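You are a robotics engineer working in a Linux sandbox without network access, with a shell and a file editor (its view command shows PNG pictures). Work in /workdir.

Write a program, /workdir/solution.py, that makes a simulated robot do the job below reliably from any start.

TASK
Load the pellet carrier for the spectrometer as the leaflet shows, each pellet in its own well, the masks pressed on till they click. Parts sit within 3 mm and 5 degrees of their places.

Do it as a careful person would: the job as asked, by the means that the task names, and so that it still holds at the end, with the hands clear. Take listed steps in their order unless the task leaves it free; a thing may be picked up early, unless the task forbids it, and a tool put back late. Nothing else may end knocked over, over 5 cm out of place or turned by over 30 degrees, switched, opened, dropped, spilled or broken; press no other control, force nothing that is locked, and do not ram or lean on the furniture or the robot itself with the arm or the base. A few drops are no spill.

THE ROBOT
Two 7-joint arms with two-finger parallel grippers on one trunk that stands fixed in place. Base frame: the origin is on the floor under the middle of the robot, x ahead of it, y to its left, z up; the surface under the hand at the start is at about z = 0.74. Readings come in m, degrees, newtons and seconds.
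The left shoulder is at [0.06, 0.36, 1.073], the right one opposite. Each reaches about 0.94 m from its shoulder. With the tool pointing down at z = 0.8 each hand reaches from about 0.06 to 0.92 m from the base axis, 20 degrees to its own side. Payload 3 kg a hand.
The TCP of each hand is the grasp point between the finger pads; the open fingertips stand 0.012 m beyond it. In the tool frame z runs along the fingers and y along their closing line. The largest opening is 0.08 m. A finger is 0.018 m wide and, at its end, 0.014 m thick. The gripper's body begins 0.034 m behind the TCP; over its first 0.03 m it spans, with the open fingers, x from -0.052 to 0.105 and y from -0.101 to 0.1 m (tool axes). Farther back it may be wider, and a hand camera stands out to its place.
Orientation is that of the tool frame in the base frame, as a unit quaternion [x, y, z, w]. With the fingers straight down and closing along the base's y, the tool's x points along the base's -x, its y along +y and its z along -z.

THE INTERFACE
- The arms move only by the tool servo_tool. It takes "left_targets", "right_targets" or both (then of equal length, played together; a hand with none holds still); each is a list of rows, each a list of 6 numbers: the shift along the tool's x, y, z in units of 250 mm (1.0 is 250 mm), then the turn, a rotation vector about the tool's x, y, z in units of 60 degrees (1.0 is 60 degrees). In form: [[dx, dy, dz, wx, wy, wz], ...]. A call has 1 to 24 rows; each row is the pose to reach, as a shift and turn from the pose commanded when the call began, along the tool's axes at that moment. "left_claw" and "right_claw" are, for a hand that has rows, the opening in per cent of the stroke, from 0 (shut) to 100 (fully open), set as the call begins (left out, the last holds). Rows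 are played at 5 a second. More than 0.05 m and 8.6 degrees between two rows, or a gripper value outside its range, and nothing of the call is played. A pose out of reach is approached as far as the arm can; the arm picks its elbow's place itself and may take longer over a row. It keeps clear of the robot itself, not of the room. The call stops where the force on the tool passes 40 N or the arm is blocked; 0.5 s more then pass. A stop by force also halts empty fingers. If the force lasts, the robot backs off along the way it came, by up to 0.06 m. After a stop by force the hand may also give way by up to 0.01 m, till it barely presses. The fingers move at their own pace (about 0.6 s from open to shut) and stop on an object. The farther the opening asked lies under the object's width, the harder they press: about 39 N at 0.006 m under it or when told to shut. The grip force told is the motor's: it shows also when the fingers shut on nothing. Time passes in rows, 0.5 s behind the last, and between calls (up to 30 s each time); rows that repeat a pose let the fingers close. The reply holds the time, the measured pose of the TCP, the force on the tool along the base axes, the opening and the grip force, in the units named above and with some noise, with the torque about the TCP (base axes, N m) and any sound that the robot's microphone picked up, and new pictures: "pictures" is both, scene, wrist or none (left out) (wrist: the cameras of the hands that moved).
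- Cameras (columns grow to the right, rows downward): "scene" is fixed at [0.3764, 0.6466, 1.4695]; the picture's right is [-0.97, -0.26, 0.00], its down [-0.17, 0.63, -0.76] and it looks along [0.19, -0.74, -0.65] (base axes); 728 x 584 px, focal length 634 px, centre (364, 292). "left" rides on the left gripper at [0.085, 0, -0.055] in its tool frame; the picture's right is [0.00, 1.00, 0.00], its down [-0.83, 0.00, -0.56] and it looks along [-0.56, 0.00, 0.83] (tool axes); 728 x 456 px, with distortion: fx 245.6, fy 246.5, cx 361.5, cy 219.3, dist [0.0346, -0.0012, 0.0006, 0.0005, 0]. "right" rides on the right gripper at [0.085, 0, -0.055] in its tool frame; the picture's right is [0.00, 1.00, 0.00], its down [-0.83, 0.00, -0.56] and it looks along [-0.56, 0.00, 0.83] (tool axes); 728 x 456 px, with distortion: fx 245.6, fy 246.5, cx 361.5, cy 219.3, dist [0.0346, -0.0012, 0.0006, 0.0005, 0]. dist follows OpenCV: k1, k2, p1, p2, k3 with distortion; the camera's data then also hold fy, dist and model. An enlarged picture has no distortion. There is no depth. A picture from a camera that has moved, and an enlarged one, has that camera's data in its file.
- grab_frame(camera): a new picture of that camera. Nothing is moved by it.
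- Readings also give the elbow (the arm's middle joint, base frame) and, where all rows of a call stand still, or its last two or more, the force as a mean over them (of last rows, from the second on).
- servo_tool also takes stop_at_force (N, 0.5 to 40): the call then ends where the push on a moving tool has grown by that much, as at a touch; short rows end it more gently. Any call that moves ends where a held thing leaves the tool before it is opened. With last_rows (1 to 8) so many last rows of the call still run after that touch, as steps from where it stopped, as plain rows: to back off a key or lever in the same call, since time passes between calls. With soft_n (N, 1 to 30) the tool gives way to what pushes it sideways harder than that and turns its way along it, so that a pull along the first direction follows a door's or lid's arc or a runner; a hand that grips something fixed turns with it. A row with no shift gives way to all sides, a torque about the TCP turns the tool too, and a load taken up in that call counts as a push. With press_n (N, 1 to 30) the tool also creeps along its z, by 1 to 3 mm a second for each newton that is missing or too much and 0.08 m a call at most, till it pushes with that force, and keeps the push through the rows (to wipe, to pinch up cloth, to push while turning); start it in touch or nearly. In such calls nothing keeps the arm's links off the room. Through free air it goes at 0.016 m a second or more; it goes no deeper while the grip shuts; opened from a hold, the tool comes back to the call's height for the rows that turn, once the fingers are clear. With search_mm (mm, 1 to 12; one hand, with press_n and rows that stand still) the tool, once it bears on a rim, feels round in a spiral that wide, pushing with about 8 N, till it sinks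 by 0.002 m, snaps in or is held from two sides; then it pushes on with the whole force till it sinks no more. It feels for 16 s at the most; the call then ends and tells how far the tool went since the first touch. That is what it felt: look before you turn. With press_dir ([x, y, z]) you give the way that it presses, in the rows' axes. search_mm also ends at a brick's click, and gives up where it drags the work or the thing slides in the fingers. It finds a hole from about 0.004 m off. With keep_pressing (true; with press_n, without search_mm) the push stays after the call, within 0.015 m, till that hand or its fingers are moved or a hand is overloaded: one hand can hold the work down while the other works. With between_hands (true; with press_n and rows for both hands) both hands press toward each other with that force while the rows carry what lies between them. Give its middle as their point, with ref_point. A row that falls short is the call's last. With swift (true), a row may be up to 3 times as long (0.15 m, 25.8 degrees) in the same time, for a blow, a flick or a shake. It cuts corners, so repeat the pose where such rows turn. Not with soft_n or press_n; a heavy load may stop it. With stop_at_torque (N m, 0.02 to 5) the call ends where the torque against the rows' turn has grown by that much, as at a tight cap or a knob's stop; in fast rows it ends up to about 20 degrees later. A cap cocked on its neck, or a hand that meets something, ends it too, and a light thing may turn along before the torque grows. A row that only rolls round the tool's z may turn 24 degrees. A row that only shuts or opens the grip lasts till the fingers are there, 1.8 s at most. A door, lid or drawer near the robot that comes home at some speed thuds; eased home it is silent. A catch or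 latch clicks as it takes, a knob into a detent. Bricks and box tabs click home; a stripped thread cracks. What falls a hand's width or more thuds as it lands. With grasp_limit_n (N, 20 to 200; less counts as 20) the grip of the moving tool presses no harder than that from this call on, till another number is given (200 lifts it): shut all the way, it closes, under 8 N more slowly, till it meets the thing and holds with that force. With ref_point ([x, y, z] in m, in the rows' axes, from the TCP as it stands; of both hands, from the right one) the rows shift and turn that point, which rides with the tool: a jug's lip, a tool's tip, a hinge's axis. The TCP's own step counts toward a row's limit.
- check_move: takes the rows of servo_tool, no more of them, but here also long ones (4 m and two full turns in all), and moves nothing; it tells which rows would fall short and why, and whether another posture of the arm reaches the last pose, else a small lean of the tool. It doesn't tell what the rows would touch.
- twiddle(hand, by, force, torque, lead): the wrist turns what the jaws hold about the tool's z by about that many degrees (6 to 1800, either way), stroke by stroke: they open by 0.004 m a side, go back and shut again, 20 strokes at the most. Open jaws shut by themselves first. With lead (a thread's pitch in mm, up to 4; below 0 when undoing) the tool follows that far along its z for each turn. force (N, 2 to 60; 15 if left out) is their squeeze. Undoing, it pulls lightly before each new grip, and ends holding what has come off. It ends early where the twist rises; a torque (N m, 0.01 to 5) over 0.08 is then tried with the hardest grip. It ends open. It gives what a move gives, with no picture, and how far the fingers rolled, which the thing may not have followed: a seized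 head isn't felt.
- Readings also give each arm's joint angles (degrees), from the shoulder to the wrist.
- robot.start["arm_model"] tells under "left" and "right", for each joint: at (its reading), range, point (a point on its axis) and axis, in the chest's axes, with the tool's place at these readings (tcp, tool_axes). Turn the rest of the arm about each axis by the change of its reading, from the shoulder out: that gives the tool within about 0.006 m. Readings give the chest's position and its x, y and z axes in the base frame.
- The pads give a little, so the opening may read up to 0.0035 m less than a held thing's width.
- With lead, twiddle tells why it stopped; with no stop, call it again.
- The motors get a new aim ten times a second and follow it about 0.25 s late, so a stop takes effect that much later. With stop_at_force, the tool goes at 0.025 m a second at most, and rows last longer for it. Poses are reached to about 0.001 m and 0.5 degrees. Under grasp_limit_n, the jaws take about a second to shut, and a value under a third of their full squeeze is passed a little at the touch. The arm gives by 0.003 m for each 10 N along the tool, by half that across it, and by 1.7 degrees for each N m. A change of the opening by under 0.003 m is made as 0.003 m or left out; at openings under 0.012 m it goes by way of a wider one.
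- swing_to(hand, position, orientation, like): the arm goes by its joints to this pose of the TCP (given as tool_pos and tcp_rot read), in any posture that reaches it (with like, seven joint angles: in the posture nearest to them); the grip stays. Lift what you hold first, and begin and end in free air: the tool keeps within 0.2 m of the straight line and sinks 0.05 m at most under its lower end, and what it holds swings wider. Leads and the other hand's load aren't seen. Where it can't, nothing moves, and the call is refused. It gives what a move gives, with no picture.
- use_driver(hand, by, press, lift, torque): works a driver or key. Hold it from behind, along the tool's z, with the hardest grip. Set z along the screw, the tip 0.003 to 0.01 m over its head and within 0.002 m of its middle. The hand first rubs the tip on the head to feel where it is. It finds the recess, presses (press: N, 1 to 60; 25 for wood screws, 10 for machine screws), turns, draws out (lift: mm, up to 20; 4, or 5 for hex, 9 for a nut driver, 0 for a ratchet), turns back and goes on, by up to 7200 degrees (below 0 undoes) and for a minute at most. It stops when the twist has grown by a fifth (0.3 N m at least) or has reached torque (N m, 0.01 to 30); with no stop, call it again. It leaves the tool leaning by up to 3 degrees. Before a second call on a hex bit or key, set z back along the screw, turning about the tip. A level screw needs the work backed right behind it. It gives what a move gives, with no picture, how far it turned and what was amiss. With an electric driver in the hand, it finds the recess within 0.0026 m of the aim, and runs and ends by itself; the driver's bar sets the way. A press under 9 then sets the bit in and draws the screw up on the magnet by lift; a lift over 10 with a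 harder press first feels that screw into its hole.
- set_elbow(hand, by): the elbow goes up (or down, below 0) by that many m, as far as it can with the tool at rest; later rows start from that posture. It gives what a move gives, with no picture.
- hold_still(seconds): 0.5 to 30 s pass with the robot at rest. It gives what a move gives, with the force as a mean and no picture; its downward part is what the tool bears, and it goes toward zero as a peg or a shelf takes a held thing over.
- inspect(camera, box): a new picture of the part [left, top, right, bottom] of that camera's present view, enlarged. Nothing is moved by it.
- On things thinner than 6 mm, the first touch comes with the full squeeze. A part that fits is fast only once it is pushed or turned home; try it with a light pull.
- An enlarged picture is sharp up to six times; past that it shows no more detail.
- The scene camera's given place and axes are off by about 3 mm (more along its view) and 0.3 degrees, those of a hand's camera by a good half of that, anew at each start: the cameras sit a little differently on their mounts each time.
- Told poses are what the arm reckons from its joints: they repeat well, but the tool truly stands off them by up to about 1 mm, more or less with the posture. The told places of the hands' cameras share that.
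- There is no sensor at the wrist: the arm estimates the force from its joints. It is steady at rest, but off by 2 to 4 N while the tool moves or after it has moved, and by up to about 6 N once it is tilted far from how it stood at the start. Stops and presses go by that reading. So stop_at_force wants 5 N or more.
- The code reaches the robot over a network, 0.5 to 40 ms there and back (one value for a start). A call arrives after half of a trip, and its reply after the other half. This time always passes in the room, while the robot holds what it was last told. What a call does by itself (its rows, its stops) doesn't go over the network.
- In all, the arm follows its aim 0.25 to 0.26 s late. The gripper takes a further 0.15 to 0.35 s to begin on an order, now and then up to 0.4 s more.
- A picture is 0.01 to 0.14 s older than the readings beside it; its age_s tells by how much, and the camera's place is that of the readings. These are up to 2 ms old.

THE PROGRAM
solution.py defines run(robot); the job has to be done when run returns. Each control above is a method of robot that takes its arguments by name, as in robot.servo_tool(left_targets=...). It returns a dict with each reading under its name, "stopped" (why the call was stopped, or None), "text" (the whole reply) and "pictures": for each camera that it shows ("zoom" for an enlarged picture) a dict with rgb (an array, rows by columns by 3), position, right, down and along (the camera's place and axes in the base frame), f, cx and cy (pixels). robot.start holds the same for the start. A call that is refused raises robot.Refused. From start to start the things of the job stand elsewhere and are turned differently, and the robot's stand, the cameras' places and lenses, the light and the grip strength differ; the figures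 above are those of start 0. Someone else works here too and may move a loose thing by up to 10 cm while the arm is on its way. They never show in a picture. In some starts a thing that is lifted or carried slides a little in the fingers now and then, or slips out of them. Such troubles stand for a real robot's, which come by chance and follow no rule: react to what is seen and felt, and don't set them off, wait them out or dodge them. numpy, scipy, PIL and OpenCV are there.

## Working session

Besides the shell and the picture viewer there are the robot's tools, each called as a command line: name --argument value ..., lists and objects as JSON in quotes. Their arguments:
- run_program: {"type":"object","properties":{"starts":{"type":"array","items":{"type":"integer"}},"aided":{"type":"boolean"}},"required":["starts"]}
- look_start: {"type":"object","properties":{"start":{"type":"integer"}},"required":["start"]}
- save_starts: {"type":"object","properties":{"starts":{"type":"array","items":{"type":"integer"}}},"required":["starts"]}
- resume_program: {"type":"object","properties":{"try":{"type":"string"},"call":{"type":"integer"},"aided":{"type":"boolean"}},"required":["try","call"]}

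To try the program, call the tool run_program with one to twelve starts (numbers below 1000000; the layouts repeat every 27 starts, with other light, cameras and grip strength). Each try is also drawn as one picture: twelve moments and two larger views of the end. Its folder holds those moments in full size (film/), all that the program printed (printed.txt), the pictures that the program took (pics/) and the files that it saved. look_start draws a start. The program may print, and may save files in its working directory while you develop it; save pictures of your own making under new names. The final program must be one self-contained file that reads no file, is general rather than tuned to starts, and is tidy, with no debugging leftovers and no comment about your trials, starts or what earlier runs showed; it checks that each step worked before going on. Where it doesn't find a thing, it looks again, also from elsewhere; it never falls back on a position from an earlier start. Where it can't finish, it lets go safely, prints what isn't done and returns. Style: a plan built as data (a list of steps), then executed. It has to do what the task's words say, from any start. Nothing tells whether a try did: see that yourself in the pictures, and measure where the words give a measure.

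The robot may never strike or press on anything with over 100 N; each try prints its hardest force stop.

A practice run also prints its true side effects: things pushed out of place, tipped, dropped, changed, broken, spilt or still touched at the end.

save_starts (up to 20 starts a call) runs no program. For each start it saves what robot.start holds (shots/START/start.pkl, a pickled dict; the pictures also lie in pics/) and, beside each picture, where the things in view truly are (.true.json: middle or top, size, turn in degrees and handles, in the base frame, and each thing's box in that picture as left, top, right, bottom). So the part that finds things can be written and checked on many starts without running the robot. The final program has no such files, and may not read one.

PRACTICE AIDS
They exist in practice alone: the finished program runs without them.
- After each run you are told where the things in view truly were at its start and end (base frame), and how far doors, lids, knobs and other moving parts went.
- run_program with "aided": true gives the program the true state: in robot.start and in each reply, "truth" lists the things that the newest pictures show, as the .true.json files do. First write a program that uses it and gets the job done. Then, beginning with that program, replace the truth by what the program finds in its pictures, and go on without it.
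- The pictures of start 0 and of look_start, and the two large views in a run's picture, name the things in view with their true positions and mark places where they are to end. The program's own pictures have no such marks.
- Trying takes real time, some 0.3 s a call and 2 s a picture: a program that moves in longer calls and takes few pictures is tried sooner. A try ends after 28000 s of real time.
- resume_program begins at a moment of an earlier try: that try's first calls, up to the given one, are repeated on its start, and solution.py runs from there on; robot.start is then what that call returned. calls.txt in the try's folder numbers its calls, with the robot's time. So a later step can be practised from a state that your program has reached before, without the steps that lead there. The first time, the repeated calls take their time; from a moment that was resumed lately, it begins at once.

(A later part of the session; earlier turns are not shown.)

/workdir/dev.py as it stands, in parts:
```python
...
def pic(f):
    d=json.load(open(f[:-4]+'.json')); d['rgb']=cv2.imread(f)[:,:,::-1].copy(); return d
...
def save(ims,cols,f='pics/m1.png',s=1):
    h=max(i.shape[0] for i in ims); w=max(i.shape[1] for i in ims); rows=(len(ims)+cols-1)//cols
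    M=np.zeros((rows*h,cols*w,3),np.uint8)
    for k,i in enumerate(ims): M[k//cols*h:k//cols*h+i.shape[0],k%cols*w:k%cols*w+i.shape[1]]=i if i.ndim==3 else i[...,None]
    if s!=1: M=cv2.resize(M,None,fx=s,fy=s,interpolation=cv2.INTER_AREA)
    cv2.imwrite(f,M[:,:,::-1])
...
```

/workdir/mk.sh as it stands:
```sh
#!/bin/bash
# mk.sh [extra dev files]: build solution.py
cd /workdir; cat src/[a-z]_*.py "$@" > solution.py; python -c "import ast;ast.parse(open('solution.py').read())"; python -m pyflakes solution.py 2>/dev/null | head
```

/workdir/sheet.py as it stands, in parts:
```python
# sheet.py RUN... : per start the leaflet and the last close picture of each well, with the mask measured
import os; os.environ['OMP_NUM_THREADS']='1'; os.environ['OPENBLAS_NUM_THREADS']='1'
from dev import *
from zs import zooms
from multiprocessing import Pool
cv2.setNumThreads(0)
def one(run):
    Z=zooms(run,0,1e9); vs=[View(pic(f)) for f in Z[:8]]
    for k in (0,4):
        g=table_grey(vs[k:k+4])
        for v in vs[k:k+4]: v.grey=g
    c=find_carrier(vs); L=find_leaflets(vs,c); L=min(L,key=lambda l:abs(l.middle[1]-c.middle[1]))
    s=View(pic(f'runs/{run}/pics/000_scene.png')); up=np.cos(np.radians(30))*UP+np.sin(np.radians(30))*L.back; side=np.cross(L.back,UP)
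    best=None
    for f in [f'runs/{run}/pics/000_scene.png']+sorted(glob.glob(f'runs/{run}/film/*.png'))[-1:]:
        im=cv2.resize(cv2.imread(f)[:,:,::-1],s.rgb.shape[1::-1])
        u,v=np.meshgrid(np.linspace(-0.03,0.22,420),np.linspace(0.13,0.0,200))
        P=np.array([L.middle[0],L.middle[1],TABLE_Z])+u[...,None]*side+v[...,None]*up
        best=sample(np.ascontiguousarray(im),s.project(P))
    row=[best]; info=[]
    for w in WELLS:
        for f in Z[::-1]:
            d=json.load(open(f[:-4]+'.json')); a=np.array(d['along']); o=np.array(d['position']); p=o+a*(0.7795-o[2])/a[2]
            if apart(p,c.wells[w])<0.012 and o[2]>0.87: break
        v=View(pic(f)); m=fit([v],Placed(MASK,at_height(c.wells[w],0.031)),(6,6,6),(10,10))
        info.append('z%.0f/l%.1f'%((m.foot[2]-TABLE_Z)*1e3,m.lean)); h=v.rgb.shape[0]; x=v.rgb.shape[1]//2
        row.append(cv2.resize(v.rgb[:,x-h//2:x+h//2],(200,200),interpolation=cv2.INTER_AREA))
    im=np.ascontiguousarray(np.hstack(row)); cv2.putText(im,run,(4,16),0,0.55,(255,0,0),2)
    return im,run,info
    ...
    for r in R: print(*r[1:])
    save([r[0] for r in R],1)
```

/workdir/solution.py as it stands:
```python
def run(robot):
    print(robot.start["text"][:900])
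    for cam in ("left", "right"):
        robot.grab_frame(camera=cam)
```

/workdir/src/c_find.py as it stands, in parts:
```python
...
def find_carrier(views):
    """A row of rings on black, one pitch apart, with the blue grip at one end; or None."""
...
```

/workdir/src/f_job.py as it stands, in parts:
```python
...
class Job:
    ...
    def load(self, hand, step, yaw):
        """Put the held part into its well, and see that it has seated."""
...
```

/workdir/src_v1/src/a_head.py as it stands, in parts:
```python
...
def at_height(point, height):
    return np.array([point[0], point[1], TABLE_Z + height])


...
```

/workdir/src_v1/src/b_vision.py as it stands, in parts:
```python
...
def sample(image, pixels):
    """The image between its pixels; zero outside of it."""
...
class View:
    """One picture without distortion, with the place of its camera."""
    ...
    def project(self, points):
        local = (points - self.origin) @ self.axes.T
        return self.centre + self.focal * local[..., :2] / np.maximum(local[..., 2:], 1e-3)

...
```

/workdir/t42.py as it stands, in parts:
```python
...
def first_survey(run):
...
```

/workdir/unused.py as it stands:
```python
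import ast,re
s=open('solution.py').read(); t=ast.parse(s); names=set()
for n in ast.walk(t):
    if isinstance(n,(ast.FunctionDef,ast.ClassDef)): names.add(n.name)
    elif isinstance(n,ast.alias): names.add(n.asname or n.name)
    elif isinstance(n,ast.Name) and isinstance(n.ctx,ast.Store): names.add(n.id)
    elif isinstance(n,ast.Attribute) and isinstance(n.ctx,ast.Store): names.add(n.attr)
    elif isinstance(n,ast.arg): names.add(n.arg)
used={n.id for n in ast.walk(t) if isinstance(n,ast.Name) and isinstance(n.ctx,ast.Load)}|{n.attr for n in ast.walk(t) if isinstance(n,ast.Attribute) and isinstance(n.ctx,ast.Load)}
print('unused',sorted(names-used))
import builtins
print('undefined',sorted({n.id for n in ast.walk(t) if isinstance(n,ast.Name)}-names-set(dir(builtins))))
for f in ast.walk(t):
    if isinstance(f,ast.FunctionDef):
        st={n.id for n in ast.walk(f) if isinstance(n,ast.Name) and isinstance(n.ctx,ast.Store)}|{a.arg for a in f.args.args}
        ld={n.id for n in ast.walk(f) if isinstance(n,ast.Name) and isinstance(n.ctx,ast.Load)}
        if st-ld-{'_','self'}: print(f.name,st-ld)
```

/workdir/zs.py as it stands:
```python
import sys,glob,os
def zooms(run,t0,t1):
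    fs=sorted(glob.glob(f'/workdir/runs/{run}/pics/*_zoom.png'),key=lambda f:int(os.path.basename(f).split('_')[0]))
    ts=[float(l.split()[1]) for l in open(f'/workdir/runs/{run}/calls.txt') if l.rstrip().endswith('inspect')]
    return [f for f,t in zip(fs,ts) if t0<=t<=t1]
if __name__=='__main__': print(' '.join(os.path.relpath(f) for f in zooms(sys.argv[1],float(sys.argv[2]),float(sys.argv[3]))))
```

resume_program --try "024_start15" --call 247

```text
start 15: the program ran to its end; ended at 399 s after 2 calls; force stops 0; side effects: none; picture: runs/029_start15/film.png
truly, at the start (base frame, m): pellet carrier middle [0.586, -0.066, 0.757], turned -92.0 degrees; steel holder middle [0.392, 0.172, 0.755], turned 107.0 degrees; spacer ring middle [0.496, 0.244, 0.749], turned -37.0 degrees; iron ore pellet middle [0.642, -0.344, 0.747], turned 23.0 degrees; steel holder middle [0.582, 0.214, 0.755], turned -175.0 degrees; spacer ring middle [0.72, 0.045, 0.749], turned 170.0 degrees; limestone pellet middle [0.438, -0.055, 0.747], turned 1.0 degrees; steel holder middle [0.469, 0.026, 0.755], turned 146.0 degrees; spacer ring middle [0.878, 0.261, 0.749], turned 152.0 degrees; bauxite pellet middle [0.687, -0.136, 0.747], turned 0.0 degrees; steel holder middle [0.73, 0.301, 0.755], turned 148.0 degrees; spacer ring middle [0.754, -0.096, 0.749], turned 5.0 degrees; manganese ore pellet middle [0.841, -0.349, 0.747], turned -117.0 degrees; steel holder middle [0.761, 0.144, 0.755], turned -150.0 degrees; spacer ring middle [0.764, 0.226, 0.749], turned -77.0 degrees; copper ore pellet middle [0.773, -0.21, 0.747], turned 155.0 degrees
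truly, at the end (base frame, m): pellet carrier middle [0.586, -0.066, 0.757], turned -92.0 degrees; steel holder middle [0.588, -0.144, 0.764], turned 42.0 degrees; iron ore pellet middle [0.642, -0.344, 0.747], turned 23.0 degrees; steel holder middle [0.592, -0.008, 0.764], turned -166.0 degrees; spacer ring middle [0.59, -0.076, 0.762], turned 133.0 degrees; limestone pellet middle [0.438, -0.055, 0.747], turned 1.0 degrees; steel holder middle [0.585, -0.211, 0.764], turned 163.0 degrees; spacer ring middle [0.878, 0.261, 0.749], turned 152.0 degrees; bauxite pellet middle [0.687, -0.136, 0.747], turned 0.0 degrees; spacer ring middle [0.588, -0.143, 0.762], turned -33.0 degrees; manganese ore pellet middle [0.841, -0.349, 0.747], turned -117.0 degrees; steel holder middle [0.59, -0.076, 0.764], turned -110.0 degrees; copper ore pellet middle [0.773, -0.21, 0.747], turned 155.0 degrees; mask middle [0.573, -0.294, 0.748], turned -85.0 degrees; mask middle [0.436, -0.332, 0.748], turned 99.0 degrees; mask middle [0.471, -0.138, 0.748], turned -35.0 degrees
time_s: 399.2
left_tool_pos: [0.8722, 0.2617, 0.8242]
left_tcp_rot: [0.317, 0.941, -0.04, 0.117]
left_ft_force: [-0.4, 1.9, 0.3]
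left_wrist_torque: [-0.08, -0.05, 0.04]
left_finger_gap: 0.0559
left_grasp_force: 0.1
left_joint angles: [-2.7, 64.3, 14.4, 58.7, -6.6, 46.1, -30.8]
left_elbow: [0.38, 0.3551, 1.1379]
right_tool_pos: [0.4001, -0.6398, 1.0303]
right_tcp_rot: [0.0, 1.0, -0.001, 0.0]
right_ft_force: [-1.5, 0.5, 0.9]
right_wrist_torque: [-0.01, -0.2, -0.1]
right_finger_gap: 0.0799
right_grasp_force: 0.0
right_joint angles: [-38.3, -15.6, -1.1, 142.2, -0.5, 53.4, -39.1]
right_elbow: [0.0551, -0.3577, 1.3999]
left joints allow a turn about the tool's z of: [190.0, -160.0]
chest position: [0.0003, -0.0002, 1.0731]
chest axes: [[1.0, -0.0001, 0.0], [0.0001, 1.0, 0.0], [0.0, 0.0, 1.0]]
```

```bash
cd /workdir && grep -h "found" runs/027_*/log.txt | cut -c1-150; python t42.py 027_; ./mk.sh && python unused.py; awk 'length>110' solution.py | wc -l; diff final_v1.py solution.py; grep -nE "log|open\(|truth|debug|start [0-9]|trial" solution.py | head; cp solution.py final_v2.py; md5sum solution.py; ls runs | grep -oE "start[0-9]+" | sed s/start// | sort -nu | tr '\n' ' '
```

```text
  27.6 found {'mask': 5, 'spacer': 5, 'orange': 1, 'red': 1, 'green': 1, 'black': 1, 'white': 1, 'holder': 5}
 285.1 found {'mask': 5, 'spacer': 4, 'orange': 1, 'red': 1, 'green': 1, 'black': 1, 'white': 1}
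 723.7 found {'mask': 2}
 826.4 found {'mask': 3}
  27.4 found {'mask': 5, 'spacer': 5, 'orange': 1, 'red': 1, 'black': 1, 'white': 1, 'green': 1, 'holder': 5}
  26.5 found {'mask': 5, 'spacer': 5, 'black': 1, 'orange': 1, 'red': 1, 'green': 1, 'white': 1, 'holder': 5}
  27.2 found {'mask': 5, 'spacer': 5, 'red': 1, 'orange': 1, 'green': 1, 'black': 1, 'white': 1, 'holder': 5}
 395.2 found {'mask': 5, 'spacer': 1, 'red': 1, 'orange': 1, 'green': 1, 'black': 1, 'white': 1}
027_start15 n=10 [0.830,-0.07 w0.21 a2 r(1.73, 1.78)] [0.841,-0.71 w0.11 a0 r(1.74, 1.78)] miss={} extra={} maxx=0.874 minx=0.391 y=-0.44..0.30
027_start18 n=10 [0.837,0.00 w0.21 a1 r(1.92, 1.97)] [0.837,-0.66 w0.11 a-0 r(1.98, 2.04)] miss={} extra={} maxx=0.892 minx=0.418 y=-0.39..0.38
027_start23 n=10 [0.889,-0.00 w0.21 a-0 r(1.93, 1.98)] [0.891,-0.63 w0.09 a0 r(1.96, 2.01)] miss={} extra={} maxx=0.949 minx=0.461 y=-0.37..0.37
027_start49 n=10 [0.832,-0.05 w0.21 a-0 r(1.84, 1.92)] [0.841,-0.62 w0.07 a0 r(1.92, 1.99)] miss={} extra={} maxx=0.936 minx=0.367 y=-0.36..0.33
unused ['_', '__init__', '__str__', 'run']
undefined ['mishap']
0
434a435,446
>     def shows_paper(self, views):
>         """Whether, along most of its foot line, the sheet is much brighter than the table before it."""
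>         line = self.middle + np.outer(np.linspace(-1, 1, 40), self.half_width * np.cross(UP, self.back))
>         slope = unit(UP + np.tan(np.radians(LEAFLET_LEAN)) * self.back)
>         sheet, table = line + 12 * MM * slope, line - 12 * MM * self.back
>         brighter = []
>         for view in views:
>             shown = view.shows(sheet) & view.shows(table)
>             on, before = (sample(view.smooth, view.project(side[shown]))[:, 0] for side in (sheet, table))
>             brighter += list(on > 1.35 * before)
>         return 2 * sum(brighter) > len(brighter)
> 
518a531
>     leaflets = [leaflet for leaflet in leaflets if leaflet.shows_paper(views)]
566,567c579,580
<     """The places round the carrier where the views have edges, but `distance` knows of nothing."""
<     grid = Grid(carrier.middle + [0.05, 0, 0], np.array([0.33, 0.41]))
---
>     """The places in reach round the carrier where the views have edges, but `distance` knows of nothing."""
>     grid = Grid([0.65, carrier.middle[1]], np.array([0.35, 0.41]))
1183,1184c1196,1197
< SURVEY_STOPS = {"left": [(0.42, 0.33), (0.42, 0.05), (0.68, 0.05), (0.68, 0.33)],
<                 "right": [(0.42, -0.45), (0.42, -0.2), (0.68, -0.2), (0.68, -0.45)]}
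---
> SURVEY_STOPS = {"left": [(0.42, 0.33), (0.42, 0.05), (0.68, 0.05), (0.76, 0.26), (0.68, 0.33)],
>                 "right": [(0.42, -0.45), (0.42, -0.2), (0.68, -0.2), (0.76, -0.32), (0.68, -0.45)]}
520:    line = cv2.morphologyEx(line, cv2.MORPH_CLOSE, np.ones((1, 15), np.uint8))
521:    line = cv2.morphologyEx(line, cv2.MORPH_OPEN, np.ones((1, 45), np.uint8))
1f990f838ebd1d371566889c8e2cab18  solution.py
0 1 2 3 4 5 6 7 8 9 10 11 12 13 14 15 16 17 18 19 20 21 22 23 24 25 26 27 28 31 32 33 35 38 49 54 63 81 82 83 84 85 86 87 88 89 90 91 92 93 94 111 112 113 114 115 120 
```

```bash
cd /workdir && python - <<'E'
s=open('sheet.py').read()
s=s.replace("from zs import zooms","from zs import zooms\nfrom t42 import first_survey")
a=s.index("    Z=zooms(run,0,1e9); vs="); b=s.index("    c=find_carrier(vs)")
s=s[:a]+"    Z=zooms(run,0,1e9); vs=first_survey(run)\n"+s[b:]
a=s.index("        for f in Z[::-1]:"); b=s.index("        v=View(pic(f)); m=")
s=s[:a]+'''        for f in Z[::-1]:
            d=json.load(open(f[:-4]+'.json'))
            if not 0.87<d['position'][2]<0.9: continue
            v=View(pic(f)); u=v.project(at_height(c.wells[w],0.0395)[None])[0]
            if norm(u-np.array(v.rgb.shape[1::-1])/2)<70: break
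        else: raise SystemExit('no picture '+run)
'''+s[b:]
s=s.replace("    for f in [f'runs/{run}/pics/000_scene.png']+sorted(glob.glob(f'runs/{run}/film/*.png'))[-1:]:","    for f in [f'runs/{run}/pics/000_scene.png']+sorted(glob.glob(f'runs/{run}/film/*.png'))[-1:]:")
s=s.replace("save([r[0] for r in R],1)","save([r[0] for r in R],1,s=0.8)")
open('sheet.py','w').write(s)
E
python sheet.py 025_
```

```text
025_start20 ['z30/l0.7', 'z29/l1.9', 'z31/l0.5', 'z30/l0.5', 'z30/l0.3']
025_start21 ['z26/l4.8', 'z28/l0.2', 'z25/l5.1', 'z28/l0.2', 'z28/l0.1']
025_start22 ['z31/l0.8', 'z25/l6.4', 'z32/l0.6', 'z32/l0.5', 'z32/l0.1']
025_start23 ['z25/l9.3', 'z31/l1.5', 'z31/l1.2', 'z30/l1.9', 'z30/l0.7']
025_start24 ['z25/l5.0', 'z27/l4.1', 'z25/l4.7', 'z32/l2.2', 'z32/l0.7']
025_start25 ['z30/l0.3', 'z33/l0.3', 'z29/l0.9', 'z29/l0.5', 'z29/l0.4']
025_start26 ['z31/l0.3', 'z31/l0.7', 'z29/l0.8', 'z25/l5.5', 'z31/l0.3']
```

View /workdir/pics/m1.png

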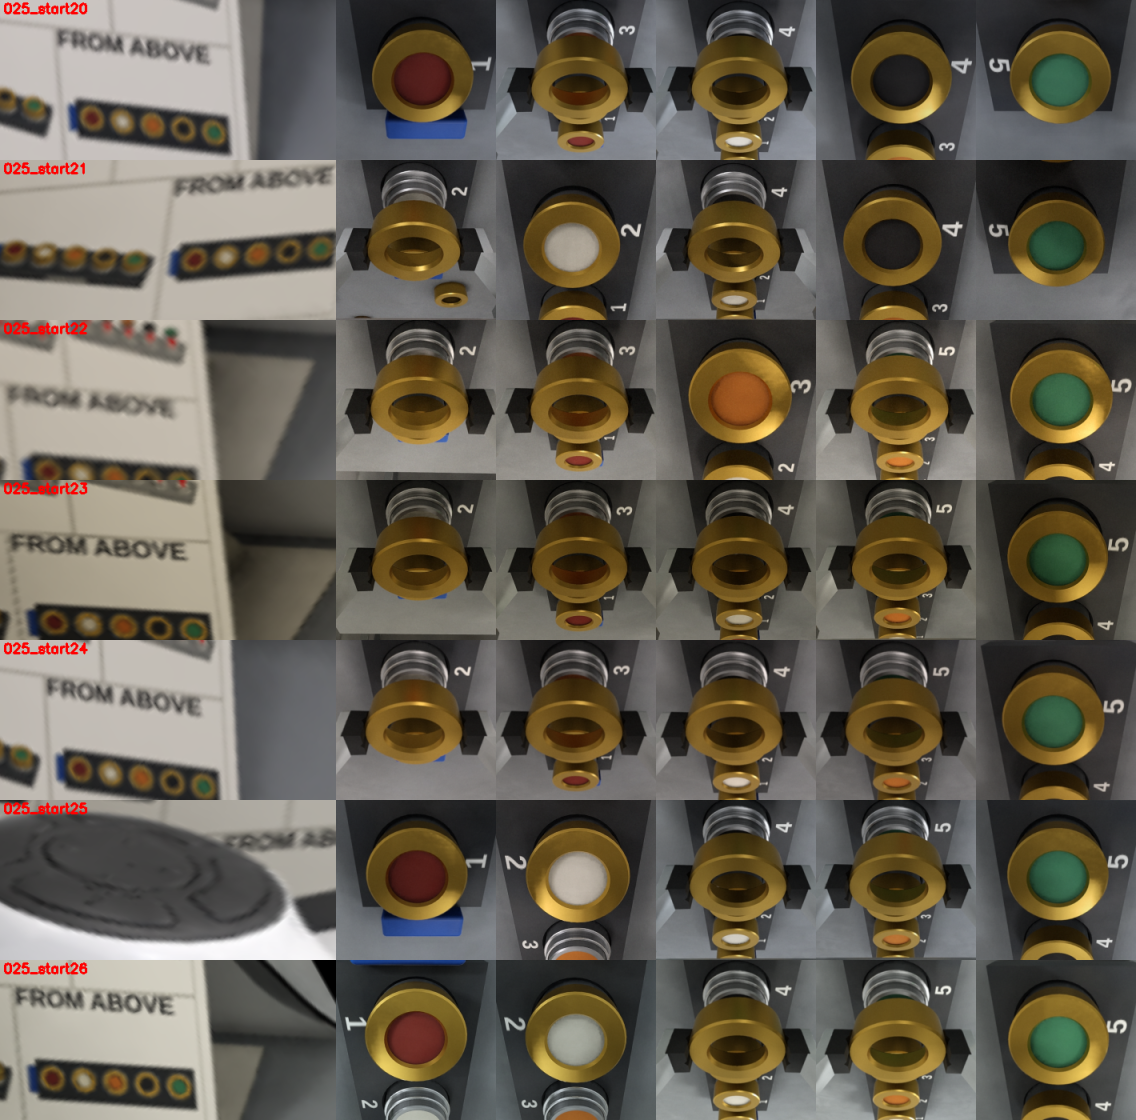

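run_program --starts '[216,217,218,219,220,221,222,223,224]'

```text
start 216: the program ran to its end; ended at 795 s after 503 calls; force stops 0; side effects: none; picture: runs/030_start216/film.png
truly, at the start (base frame, m): pellet carrier middle [0.611, -0.157, 0.757], turned -91.0 degrees; steel holder middle [0.735, 0.021, 0.755], turned -115.0 degrees; spacer ring middle [0.682, 0.254, 0.749], turned 162.0 degrees; iron ore pellet middle [0.622, -0.519, 0.747], turned -150.0 degrees; steel holder middle [0.858, 0.13, 0.755], turned 172.0 degrees; spacer ring middle [0.634, 0.148, 0.749], turned 111.0 degrees; limestone pellet middle [0.749, -0.264, 0.747], turned 148.0 degrees; steel holder middle [0.494, 0.193, 0.755], turned 144.0 degrees; spacer ring middle [0.741, -0.091, 0.749], turned -47.0 degrees; bauxite pellet middle [0.72, -0.171, 0.747], turned 63.0 degrees; steel holder middle [0.557, 0.106, 0.755], turned -15.0 degrees; spacer ring middle [0.712, 0.109, 0.749], turned 0.0 degrees; manganese ore pellet middle [0.727, -0.351, 0.747], turned 152.0 degrees; steel holder middle [0.785, 0.201, 0.755], turned 96.0 degrees; spacer ring middle [0.485, -0.119, 0.749], turned 134.0 degrees; copper ore pellet middle [0.521, -0.009, 0.747], turned 145.0 degrees
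truly, at the end (base frame, m): pellet carrier middle [0.611, -0.157, 0.757], turned -91.0 degrees; steel holder middle [0.614, -0.233, 0.764], turned -150.0 degrees; spacer ring middle [0.616, -0.029, 0.762], turned -177.0 degrees; iron ore pellet middle [0.616, -0.029, 0.778], turned -134.0 degrees; steel holder middle [0.613, -0.303, 0.764], turned -45.0 degrees; spacer ring middle [0.614, -0.166, 0.762], turned 65.0 degrees; limestone pellet middle [0.615, -0.099, 0.778], turned 105.0 degrees; steel holder middle [0.616, -0.029, 0.764], turned 92.0 degrees; spacer ring middle [0.615, -0.233, 0.762], turned -74.0 degrees; bauxite pellet middle [0.614, -0.167, 0.778], turned 41.0 degrees; steel holder middle [0.614, -0.166, 0.764], turned 16.0 degrees; spacer ring middle [0.615, -0.099, 0.762], turned 25.0 degrees; manganese ore pellet middle [0.615, -0.234, 0.778], turned 145.0 degrees; steel holder middle [0.616, -0.099, 0.764], turned 112.0 degrees; spacer ring middle [0.613, -0.303, 0.762], turned -59.0 degrees; copper ore pellet middle [0.614, -0.303, 0.778], turned -77.0 degrees
spacer in well 5: the spacer has slipped out of the fingers
The carrier is loaded.

start 217: the program ran to its end; ended at 803 s after 512 calls; force stops 0; side effects: none; picture: runs/030_start217/film.png
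truly, at the start (base frame, m): pellet carrier middle [0.592, -0.103, 0.757], turned -89.0 degrees; steel holder middle [0.603, 0.14, 0.755], turned -180.0 degrees; spacer ring middle [0.761, 0.105, 0.749], turned 1.0 degrees; iron ore pellet middle [0.491, -0.311, 0.747], turned 26.0 degrees; steel holder middle [0.518, 0.191, 0.755], turned -109.0 degrees; spacer ring middle [0.513, 0.27, 0.749], turned 9.0 degrees; limestone pellet middle [0.78, -0.102, 0.747], turned 160.0 degrees; steel holder middle [0.694, 0.19, 0.755], turned 9.0 degrees; spacer ring middle [0.778, 0.181, 0.749], turned -159.0 degrees; bauxite pellet middle [0.779, -0.345, 0.747], turned -105.0 degrees; steel holder middle [0.685, 0.287, 0.755], turned -34.0 degrees; spacer ring middle [0.445, -0.115, 0.749], turned 38.0 degrees; manganese ore pellet middle [0.782, -0.013, 0.747], turned -131.0 degrees; steel holder middle [0.401, 0.071, 0.755], turned 85.0 degrees; spacer ring middle [0.683, -0.005, 0.749], turned -124.0 degrees; copper ore pellet middle [0.42, -0.035, 0.747], turned -46.0 degrees
truly, at the end (base frame, m): pellet carrier middle [0.592, -0.103, 0.757], turned -89.0 degrees; steel holder middle [0.598, -0.18, 0.764], turned -152.0 degrees; spacer ring middle [0.597, -0.112, 0.762], turned 19.0 degrees; steel holder middle [0.594, 0.024, 0.764], turned -163.0 degrees; spacer ring middle [0.594, 0.023, 0.762], turned -49.0 degrees; limestone pellet middle [0.594, -0.045, 0.778], turned 108.0 degrees; steel holder middle [0.597, -0.112, 0.764], turned 53.0 degrees; spacer ring middle [0.594, -0.045, 0.762], turned -148.0 degrees; bauxite pellet middle [0.597, -0.112, 0.778], turned -104.0 degrees; steel holder middle [0.594, -0.045, 0.764], turned -32.0 degrees; manganese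 ore pellet middle [0.598, -0.179, 0.778], turned -99.0 degrees; steel holder middle [0.599, -0.248, 0.764], turned -151.0 degrees; spacer ring middle [0.598, -0.18, 0.762], turned -87.0 degrees; copper ore pellet middle [0.599, -0.248, 0.778], turned 89.0 degrees; mask middle [0.594, 0.024, 0.779], turned 11.0 degrees; mask middle [0.597, -0.112, 0.779], turned 51.0 degrees
holder in well 3: the holder has slipped out of the fingers
The carrier is loaded.

start 218: the program ran to its end; ended at 1088 s after 649 calls; force stops 0; side effects: none; picture: runs/030_start218/film.png
truly, at the start (base frame, m): pellet carrier middle [0.6, -0.112, 0.757], turned -93.0 degrees; steel holder middle [0.869, 0.158, 0.755], turned -114.0 degrees; spacer ring middle [0.9, 0.245, 0.749], turned -5.0 degrees; iron ore pellet middle [0.751, -0.158, 0.747], turned 161.0 degrees; steel holder middle [0.344, 0.005, 0.755], turned 98.0 degrees; spacer ring middle [0.739, 0.148, 0.749], turned 84.0 degrees; limestone pellet middle [0.69, -0.047, 0.747], turned -93.0 degrees; steel holder middle [0.564, 0.232, 0.755], turned -36.0 degrees; spacer ring middle [0.689, 0.044, 0.749], turned 83.0 degrees; bauxite pellet middle [0.769, -0.049, 0.747], turned 161.0 degrees; steel holder middle [0.606, 0.129, 0.755], turned 43.0 degrees; spacer ring middle [0.695, -0.228, 0.749], turned 0.0 degrees; manganese ore pellet middle [0.785, 0.037, 0.747], turned 74.0 degrees; steel holder middle [0.45, 0.011, 0.755], turned -38.0 degrees; spacer ring middle [0.746, 0.265, 0.749], turned 41.0 degrees; copper ore pellet middle [0.404, -0.085, 0.747], turned -3.0 degrees
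truly, at the end (base frame, m): pellet carrier middle [0.6, -0.112, 0.757], turned -93.0 degrees; steel holder middle [0.598, -0.257, 0.764], turned 114.0 degrees; spacer ring middle [0.598, -0.257, 0.762], turned -81.0 degrees; iron ore pellet middle [0.61, 0.015, 0.778], turned 133.0 degrees; steel holder middle [0.601, -0.189, 0.764], turned 49.0 degrees; spacer ring middle [0.607, -0.053, 0.762], turned 95.0 degrees; limestone pellet middle [0.608, -0.053, 0.778], turned -38.0 degrees; steel holder middle [0.611, 0.015, 0.764], turned -31.0 degrees; spacer ring middle [0.604, -0.121, 0.762], turned 23.0 degrees; bauxite pellet middle [0.605, -0.121, 0.778], turned 109.0 degrees; steel holder middle [0.607, -0.053, 0.764], turned 58.0 degrees; spacer ring middle [0.601, -0.189, 0.762], turned -10.0 degrees; manganese ore pellet middle [0.601, -0.189, 0.778], turned 85.0 degrees; steel holder middle [0.605, -0.121, 0.764], turned -89.0 degrees; spacer ring middle [0.611, 0.015, 0.762], turned 39.0 degrees; copper ore pellet middle [0.598, -0.257, 0.778], turned -49.0 degrees
holder in well 5: the holder has slipped out of the fingers
spacer in well 5: the spacer has slipped out of the fingers
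The carrier is loaded.

start 219: the program ran to its end; ended at 930 s after 583 calls; force stops 0; side effects: none; picture: runs/030_start219/film.png
truly, at the start (base frame, m): pellet carrier middle [0.591, -0.022, 0.757], turned -90.0 degrees; steel holder middle [0.691, 0.356, 0.755], turned 126.0 degrees; spacer ring middle [0.399, 0.222, 0.749], turned 83.0 degrees; iron ore pellet middle [0.737, -0.108, 0.747], turned -112.0 degrees; steel holder middle [0.662, 0.244, 0.755], turned 3.0 degrees; spacer ring middle [0.43, 0.023, 0.749], turned 79.0 degrees; limestone pellet middle [0.689, -0.203, 0.747], turned -113.0 degrees; steel holder middle [0.687, 0.143, 0.755], turned -123.0 degrees; spacer ring middle [0.771, 0.102, 0.749], turned -71.0 degrees; bauxite pellet middle [0.701, 0.024, 0.747], turned -123.0 degrees; steel holder middle [0.766, 0.254, 0.755], turned -116.0 degrees; spacer ring middle [0.407, 0.153, 0.749], turned -24.0 degrees; manganese ore pellet middle [0.503, -0.046, 0.747], turned -25.0 degrees; steel holder middle [0.881, 0.291, 0.755], turned -13.0 degrees; spacer ring middle [0.48, 0.201, 0.749], turned 174.0 degrees; copper ore pellet middle [0.549, 0.245, 0.747], turned 2.0 degrees
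truly, at the end (base frame, m): pellet carrier middle [0.591, -0.022, 0.757], turned -90.0 degrees; steel holder middle [0.596, 0.105, 0.764], turned 131.0 degrees; iron ore pellet middle [0.596, 0.105, 0.778], turned -138.0 degrees; steel holder middle [0.596, -0.03, 0.764], turned 18.0 degrees; limestone pellet middle [0.596, 0.039, 0.778], turned -142.0 degrees; steel holder middle [0.594, -0.099, 0.764], turned -90.0 degrees; spacer ring middle [0.595, -0.099, 0.762], turned -127.0 degrees; bauxite pellet middle [0.596, -0.03, 0.778], turned -91.0 degrees; steel holder middle [0.595, 0.038, 0.764], turned -112.0 degrees; manganese ore pellet middle [0.594, -0.099, 0.778], turned 22.0 degrees; steel holder middle [0.594, -0.167, 0.764], turned 19.0 degrees; copper ore pellet middle [0.594, -0.166, 0.778], turned 20.0 degrees; mask middle [0.594, -0.167, 0.779], turned 18.0 degrees; mask middle [0.594, -0.099, 0.779], turned -14.0 degrees; mask middle [0.596, -0.03, 0.779], turned 31.0 degrees; mask middle [0.596, 0.105, 0.779], turned 13.0 degrees
holder in well 5: the holder has slipped out of the fingers
holder in well 5: the holder is not where it was
The carrier is loaded.

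start 220: the program ran to its end; ended at 736 s after 474 calls; force stops 0; side effects: none; picture: runs/030_start220/film.png
truly, at the start (base frame, m): pellet carrier middle [0.643, 0.004, 0.757], turned -90.0 degrees; steel holder middle [0.529, 0.255, 0.755], turned -41.0 degrees; spacer ring middle [0.853, 0.354, 0.749], turned -135.0 degrees; iron ore pellet middle [0.813, -0.201, 0.747], turned 148.0 degrees; steel holder middle [0.641, 0.291, 0.755], turned 89.0 degrees; spacer ring middle [0.732, 0.142, 0.749], turned -123.0 degrees; limestone pellet middle [0.825, -0.379, 0.747], turned -83.0 degrees; steel holder middle [0.918, 0.267, 0.755], turned 126.0 degrees; spacer ring middle [0.671, 0.224, 0.749], turned -9.0 degrees; bauxite pellet middle [0.836, 0.149, 0.747], turned 37.0 degrees; steel holder middle [0.52, 0.103, 0.755], turned -11.0 degrees; spacer ring middle [0.539, -0.013, 0.749], turned 156.0 degrees; manganese ore pellet middle [0.731, -0.174, 0.747], turned -64.0 degrees; steel holder middle [0.74, 0.321, 0.755], turned -58.0 degrees; spacer ring middle [0.755, 0.029, 0.749], turned -24.0 degrees; copper ore pellet middle [0.696, -0.259, 0.747], turned 42.0 degrees
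truly, at the end (base frame, m): pellet carrier middle [0.643, 0.004, 0.757], turned -90.0 degrees; steel holder middle [0.648, -0.005, 0.764], turned -34.0 degrees; spacer ring middle [0.648, -0.141, 0.762], turned -139.0 degrees; iron ore pellet middle [0.647, 0.131, 0.778], turned 111.0 degrees; steel holder middle [0.648, 0.064, 0.764], turned 107.0 degrees; spacer ring middle [0.648, 0.064, 0.762], turned -64.0 degrees; limestone pellet middle [0.648, 0.064, 0.778], turned -71.0 degrees; steel holder middle [0.648, -0.141, 0.764], turned 123.0 degrees; spacer ring middle [0.647, 0.131, 0.762], turned 9.0 degrees; bauxite pellet middle [0.648, -0.004, 0.778], turned 57.0 degrees; steel holder middle [0.647, -0.074, 0.764], turned 24.0 degrees; spacer ring middle [0.647, -0.074, 0.762], turned -162.0 degrees; manganese ore pellet middle [0.647, -0.074, 0.778], turned -94.0 degrees; steel holder middle [0.647, 0.131, 0.764], turned -60.0 degrees; spacer ring middle [0.648, -0.005, 0.762], turned 7.0 degrees; copper ore pellet middle [0.648, -0.141, 0.778], turned 29.0 degrees
The carrier is loaded.

start 221: the program ran to its end; ended at 745 s after 476 calls; force stops 0; side effects: none; picture: runs/030_start221/film.png
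truly, at the start (base frame, m): pellet carrier middle [0.58, -0.002, 0.757], turned -91.0 degrees; steel holder middle [0.442, 0.073, 0.755], turned -151.0 degrees; spacer ring middle [0.552, 0.295, 0.749], turned 150.0 degrees; iron ore pellet middle [0.784, -0.04, 0.747], turned 105.0 degrees; steel holder middle [0.477, 0.334, 0.755], turned -4.0 degrees; spacer ring middle [0.685, -0.033, 0.749], turned 48.0 degrees; limestone pellet middle [0.695, -0.21, 0.747], turned -80.0 degrees; steel holder middle [0.466, 0.2, 0.755], turned 106.0 degrees; spacer ring middle [0.816, 0.277, 0.749], turned 106.0 degrees; bauxite pellet middle [0.458, -0.101, 0.747], turned 126.0 degrees; steel holder middle [0.909, 0.249, 0.755], turned -46.0 degrees; spacer ring middle [0.735, 0.261, 0.749], turned 68.0 degrees; manganese ore pellet middle [0.785, -0.2, 0.747], turned -81.0 degrees; steel holder middle [0.762, 0.102, 0.755], turned -81.0 degrees; spacer ring middle [0.677, 0.113, 0.749], turned -63.0 degrees; copper ore pellet middle [0.695, -0.108, 0.747], turned -78.0 degrees
truly, at the end (base frame, m): pellet carrier middle [0.58, -0.002, 0.757], turned -91.0 degrees; steel holder middle [0.582, -0.078, 0.764], turned -112.0 degrees; spacer ring middle [0.587, 0.124, 0.762], turned 160.0 degrees; iron ore pellet middle [0.587, 0.124, 0.778], turned 73.0 degrees; steel holder middle [0.587, 0.124, 0.764], turned -9.0 degrees; spacer ring middle [0.581, -0.148, 0.762], turned 84.0 degrees; limestone pellet middle [0.586, 0.057, 0.778], turned -90.0 degrees; steel holder middle [0.583, -0.012, 0.764], turned 45.0 degrees; spacer ring middle [0.586, 0.057, 0.762], turned 116.0 degrees; bauxite pellet middle [0.583, -0.012, 0.778], turned 86.0 degrees; steel holder middle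 [0.58, -0.148, 0.764], turned -40.0 degrees; spacer ring middle [0.583, -0.012, 0.762], turned 79.0 degrees; manganese ore pellet middle [0.582, -0.078, 0.778], turned -140.0 degrees; steel holder middle [0.586, 0.057, 0.764], turned -48.0 degrees; spacer ring middle [0.583, -0.078, 0.762], turned -107.0 degrees; copper ore pellet middle [0.581, -0.147, 0.778], turned -96.0 degrees
The carrier is loaded.

start 222: the program ran to its end; ended at 799 s after 521 calls; force stops 0; side effects: none; picture: runs/030_start222/film.png
truly, at the start (base frame, m): pellet carrier middle [0.643, -0.046, 0.757], turned -90.0 degrees; steel holder middle [0.468, 0.151, 0.755], turned -18.0 degrees; spacer ring middle [0.81, 0.106, 0.749], turned -12.0 degrees; iron ore pellet middle [0.846, -0.113, 0.747], turned -101.0 degrees; steel holder middle [0.52, 0.298, 0.755], turned 38.0 degrees; spacer ring middle [0.867, 0.203, 0.749], turned 143.0 degrees; limestone pellet middle [0.482, -0.34, 0.747], turned 140.0 degrees; steel holder middle [0.618, 0.198, 0.755], turned -117.0 degrees; spacer ring middle [0.76, 0.31, 0.749], turned -99.0 degrees; bauxite pellet middle [0.764, 0.02, 0.747], turned 14.0 degrees; steel holder middle [0.603, 0.29, 0.755], turned 13.0 degrees; spacer ring middle [0.84, 0.035, 0.749], turned -23.0 degrees; manganese ore pellet middle [0.945, -0.333, 0.747], turned 166.0 degrees; steel holder middle [0.74, -0.148, 0.755], turned -10.0 degrees; spacer ring middle [0.515, 0.034, 0.749], turned 51.0 degrees; copper ore pellet middle [0.553, -0.089, 0.747], turned 170.0 degrees
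truly, at the end (base frame, m): pellet carrier middle [0.643, -0.046, 0.757], turned -90.0 degrees; steel holder middle [0.647, -0.124, 0.764], turned -66.0 degrees; spacer ring middle [0.647, -0.124, 0.762], turned 12.0 degrees; iron ore pellet middle [0.647, 0.081, 0.778], turned -124.0 degrees; steel holder middle [0.648, 0.082, 0.764], turned 70.0 degrees; spacer ring middle [0.648, -0.054, 0.762], turned 150.0 degrees; limestone pellet middle [0.647, 0.013, 0.778], turned 141.0 degrees; steel holder middle [0.648, -0.054, 0.764], turned -107.0 degrees; spacer ring middle [0.648, 0.082, 0.762], turned -90.0 degrees; bauxite pellet middle [0.648, -0.054, 0.778], turned 45.0 degrees; steel holder middle [0.648, 0.013, 0.764], turned 25.0 degrees; spacer ring middle [0.648, -0.19, 0.762], turned -41.0 degrees; manganese ore pellet middle [0.647, -0.124, 0.778], turned 103.0 degrees; steel holder middle [0.648, -0.191, 0.764], turned -43.0 degrees; spacer ring middle [0.647, 0.013, 0.762], turned 15.0 degrees; copper ore pellet middle [0.648, -0.19, 0.778], turned 136.0 degrees
The carrier is loaded.

start 223: the program ran to its end; ended at 1009 s after 639 calls; force stops 0; side effects: none; picture: runs/030_start223/film.png
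truly, at the start (base frame, m): pellet carrier middle [0.643, -0.046, 0.757], turned -90.0 degrees; steel holder middle [0.463, 0.228, 0.755], turned -130.0 degrees; spacer ring middle [0.812, 0.094, 0.749], turned 47.0 degrees; iron ore pellet middle [0.797, -0.069, 0.747], turned -31.0 degrees; steel holder middle [0.524, 0.327, 0.755], turned -167.0 degrees; spacer ring middle [0.414, 0.093, 0.749], turned -6.0 degrees; limestone pellet middle [0.522, -0.084, 0.747], turned -98.0 degrees; steel holder middle [0.906, 0.186, 0.755], turned 26.0 degrees; spacer ring middle [0.744, 0.324, 0.749], turned 103.0 degrees; bauxite pellet middle [0.51, 0.015, 0.747], turned 89.0 degrees; steel holder middle [0.859, 0.282, 0.755], turned -123.0 degrees; spacer ring middle [0.777, -0.143, 0.749], turned -119.0 degrees; manganese ore pellet middle [0.756, -0.222, 0.747], turned -123.0 degrees; steel holder middle [0.604, 0.198, 0.755], turned 43.0 degrees; spacer ring middle [0.775, 0.01, 0.749], turned -87.0 degrees; copper ore pellet middle [0.731, 0.122, 0.747], turned 68.0 degrees
truly, at the end (base frame, m): pellet carrier middle [0.643, -0.046, 0.757], turned -90.0 degrees; steel holder middle [0.647, 0.012, 0.764], turned -107.0 degrees; spacer ring middle [0.647, -0.123, 0.762], turned 68.0 degrees; iron ore pellet middle [0.648, 0.081, 0.778], turned -58.0 degrees; steel holder middle [0.647, 0.08, 0.764], turned -168.0 degrees; spacer ring middle [0.647, 0.012, 0.762], turned 37.0 degrees; limestone pellet middle [0.647, 0.012, 0.778], turned -46.0 degrees; steel holder middle [0.648, -0.191, 0.764], turned -29.0 degrees; spacer ring middle [0.647, 0.08, 0.762], turned 109.0 degrees; bauxite pellet middle [0.648, -0.056, 0.778], turned 132.0 degrees; steel holder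 middle [0.647, -0.123, 0.764], turned -107.0 degrees; spacer ring middle [0.647, -0.055, 0.762], turned -141.0 degrees; manganese ore pellet middle [0.647, -0.123, 0.778], turned -129.0 degrees; steel holder middle [0.648, -0.055, 0.764], turned 53.0 degrees; spacer ring middle [0.648, -0.192, 0.762], turned -14.0 degrees; copper ore pellet middle [0.648, -0.191, 0.778], turned 18.0 degrees
red pellet in well 1: the pellet has slipped out of the fingers
mask in well 2: the mask has slipped out of the fingers
mask in well 4: the mask has slipped out of the fingers
The carrier is loaded.

start 224: the program ran to its end; ended at 676 s after 444 calls; force stops 0; side effects: none; picture: runs/030_start224/film.png
truly, at the start (base frame, m): pellet carrier middle [0.593, 0.104, 0.757], turned -90.0 degrees; steel holder middle [0.462, 0.085, 0.755], turned 52.0 degrees; spacer ring middle [0.382, 0.284, 0.749], turned -23.0 degrees; iron ore pellet middle [0.68, 0.05, 0.747], turned -77.0 degrees; steel holder middle [0.701, 0.133, 0.755], turned 5.0 degrees; spacer ring middle [0.48, 0.192, 0.749], turned -38.0 degrees; limestone pellet middle [0.451, -0.011, 0.747], turned -171.0 degrees; steel holder middle [0.75, 0.474, 0.755], turned -1.0 degrees; spacer ring middle [0.528, 0.373, 0.749], turned 96.0 degrees; bauxite pellet middle [0.782, 0.068, 0.747], turned -92.0 degrees; steel holder middle [0.761, 0.278, 0.755], turned 112.0 degrees; spacer ring middle [0.65, 0.334, 0.749], turned 18.0 degrees; manganese ore pellet middle [0.821, -0.27, 0.747], turned -115.0 degrees; steel holder middle [0.412, 0.429, 0.755], turned -66.0 degrees; spacer ring middle [0.842, 0.398, 0.749], turned 119.0 degrees; copper ore pellet middle [0.73, 0.202, 0.747],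 turned 78.0 degrees
truly, at the end (base frame, m): pellet carrier middle [0.593, 0.104, 0.757], turned -90.0 degrees; steel holder middle [0.598, -0.042, 0.764], turned 91.0 degrees; spacer ring middle [0.597, 0.027, 0.762], turned -5.0 degrees; iron ore pellet middle [0.597, 0.232, 0.778], turned -15.0 degrees; steel holder middle [0.597, 0.028, 0.764], turned 29.0 degrees; spacer ring middle [0.597, -0.041, 0.762], turned -96.0 degrees; limestone pellet middle [0.596, 0.162, 0.778], turned -122.0 degrees; steel holder middle [0.598, 0.232, 0.764], turned -13.0 degrees; spacer ring middle [0.596, 0.163, 0.762], turned 90.0 degrees; bauxite pellet middle [0.596, 0.095, 0.778], turned -145.0 degrees; steel holder middle [0.596, 0.095, 0.764], turned 113.0 degrees; spacer ring middle [0.596, 0.096, 0.762], turned 15.0 degrees; manganese ore pellet middle [0.597, 0.028, 0.778], turned -127.0 degrees; steel holder middle [0.597, 0.163, 0.764], turned -73.0 degrees; spacer ring middle [0.598, 0.231, 0.762], turned 111.0 degrees; copper ore pellet middle [0.598, -0.042, 0.778], turned 86.0 degrees
The carrier is loaded.
```

```bash
cd /workdir && sed -i 's/if not 0.87<d\[.position.\]\[2\]<0.9: continue/if not 0.879<d["position"][2]<0.9: continue/' sheet.py && python - <<'E'
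s=open('/workdir/sheet.py').read()
s=s.replace("""    for f in [f'runs/{run}/pics/000_scene.png']+sorted(glob.glob(f'runs/{run}/film/*.png'))[-1:]:""","""    top=-1
    for f in [f'runs/{run}/pics/000_scene.png']+sorted(glob.glob(f'runs/{run}/film/*.png')):""")
s=s.replace("""        best=sample(np.ascontiguousarray(im),s.project(P))""","""        t=sample(np.ascontiguousarray(im),s.project(P)); q=(np.ptp(t.astype(int),axis=2)>55).sum()
        if q>top: top,best=q,t""")
s=s.replace("np.linspace(-0.03,0.22,420),np.linspace(0.13,0.0,200)","np.linspace(-0.06,0.23,420),np.linspace(0.125,-0.015,200)")
s=s.replace("s=0.8)","s=0.62)")
open('/workdir/sheet.py','w').write(s)
E
ls -d runs/03*; python sheet.py 030_
```

```text
runs/030_start216
runs/030_start217
runs/030_start218
runs/030_start219
runs/030_start220
runs/030_start221
runs/030_start222
runs/030_start223
runs/030_start224
030_start216 ['z33/l0.4', 'z31/l0.7', 'z30/l0.9', 'z31/l0.5', 'z30/l0.3']
030_start217 ['z31/l0.2', 'z27/l0.3', 'z27/l0.8', 'z27/l0.5', 'z27/l0.2']
030_start218 ['z31/l0.2', 'z32/l0.5', 'z31/l0.7', 'z30/l0.4', 'z31/l0.3']
030_start219 ['z31/l0.1', 'z30/l0.4', 'z30/l0.5', 'z30/l0.3', 'z31/l0.3']
030_start220 ['z30/l0.0', 'z29/l0.5', 'z29/l0.7', 'z29/l0.2', 'z31/l0.2']
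030_start221 ['z31/l0.5', 'z32/l0.4', 'z32/l0.3', 'z28/l0.3', 'z31/l0.1']
030_start222 ['z30/l0.2', 'z30/l0.6', 'z31/l0.2', 'z30/l0.1', 'z30/l0.2']
030_start223 ['z31/l0.2', 'z33/l0.3', 'z30/l0.7', 'z30/l0.5', 'z31/l0.1']
030_start224 ['z27/l0.2', 'z30/l0.3', 'z30/l0.5', 'z30/l0.4', 'z26/l0.4']
```

View /workdir/pics/m1.png

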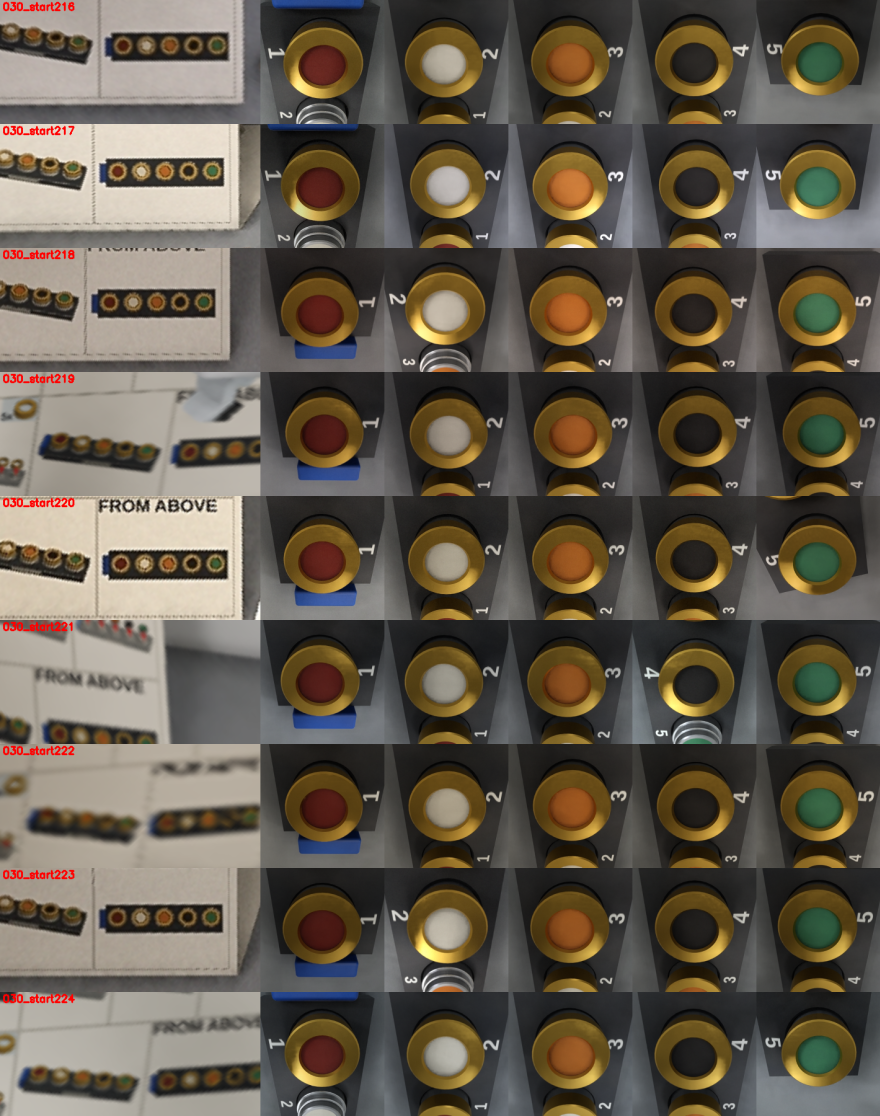

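```bash
cd /workdir
md5sum solution.py
```

```text
1f990f838ebd1d371566889c8e2cab18  solution.py
```

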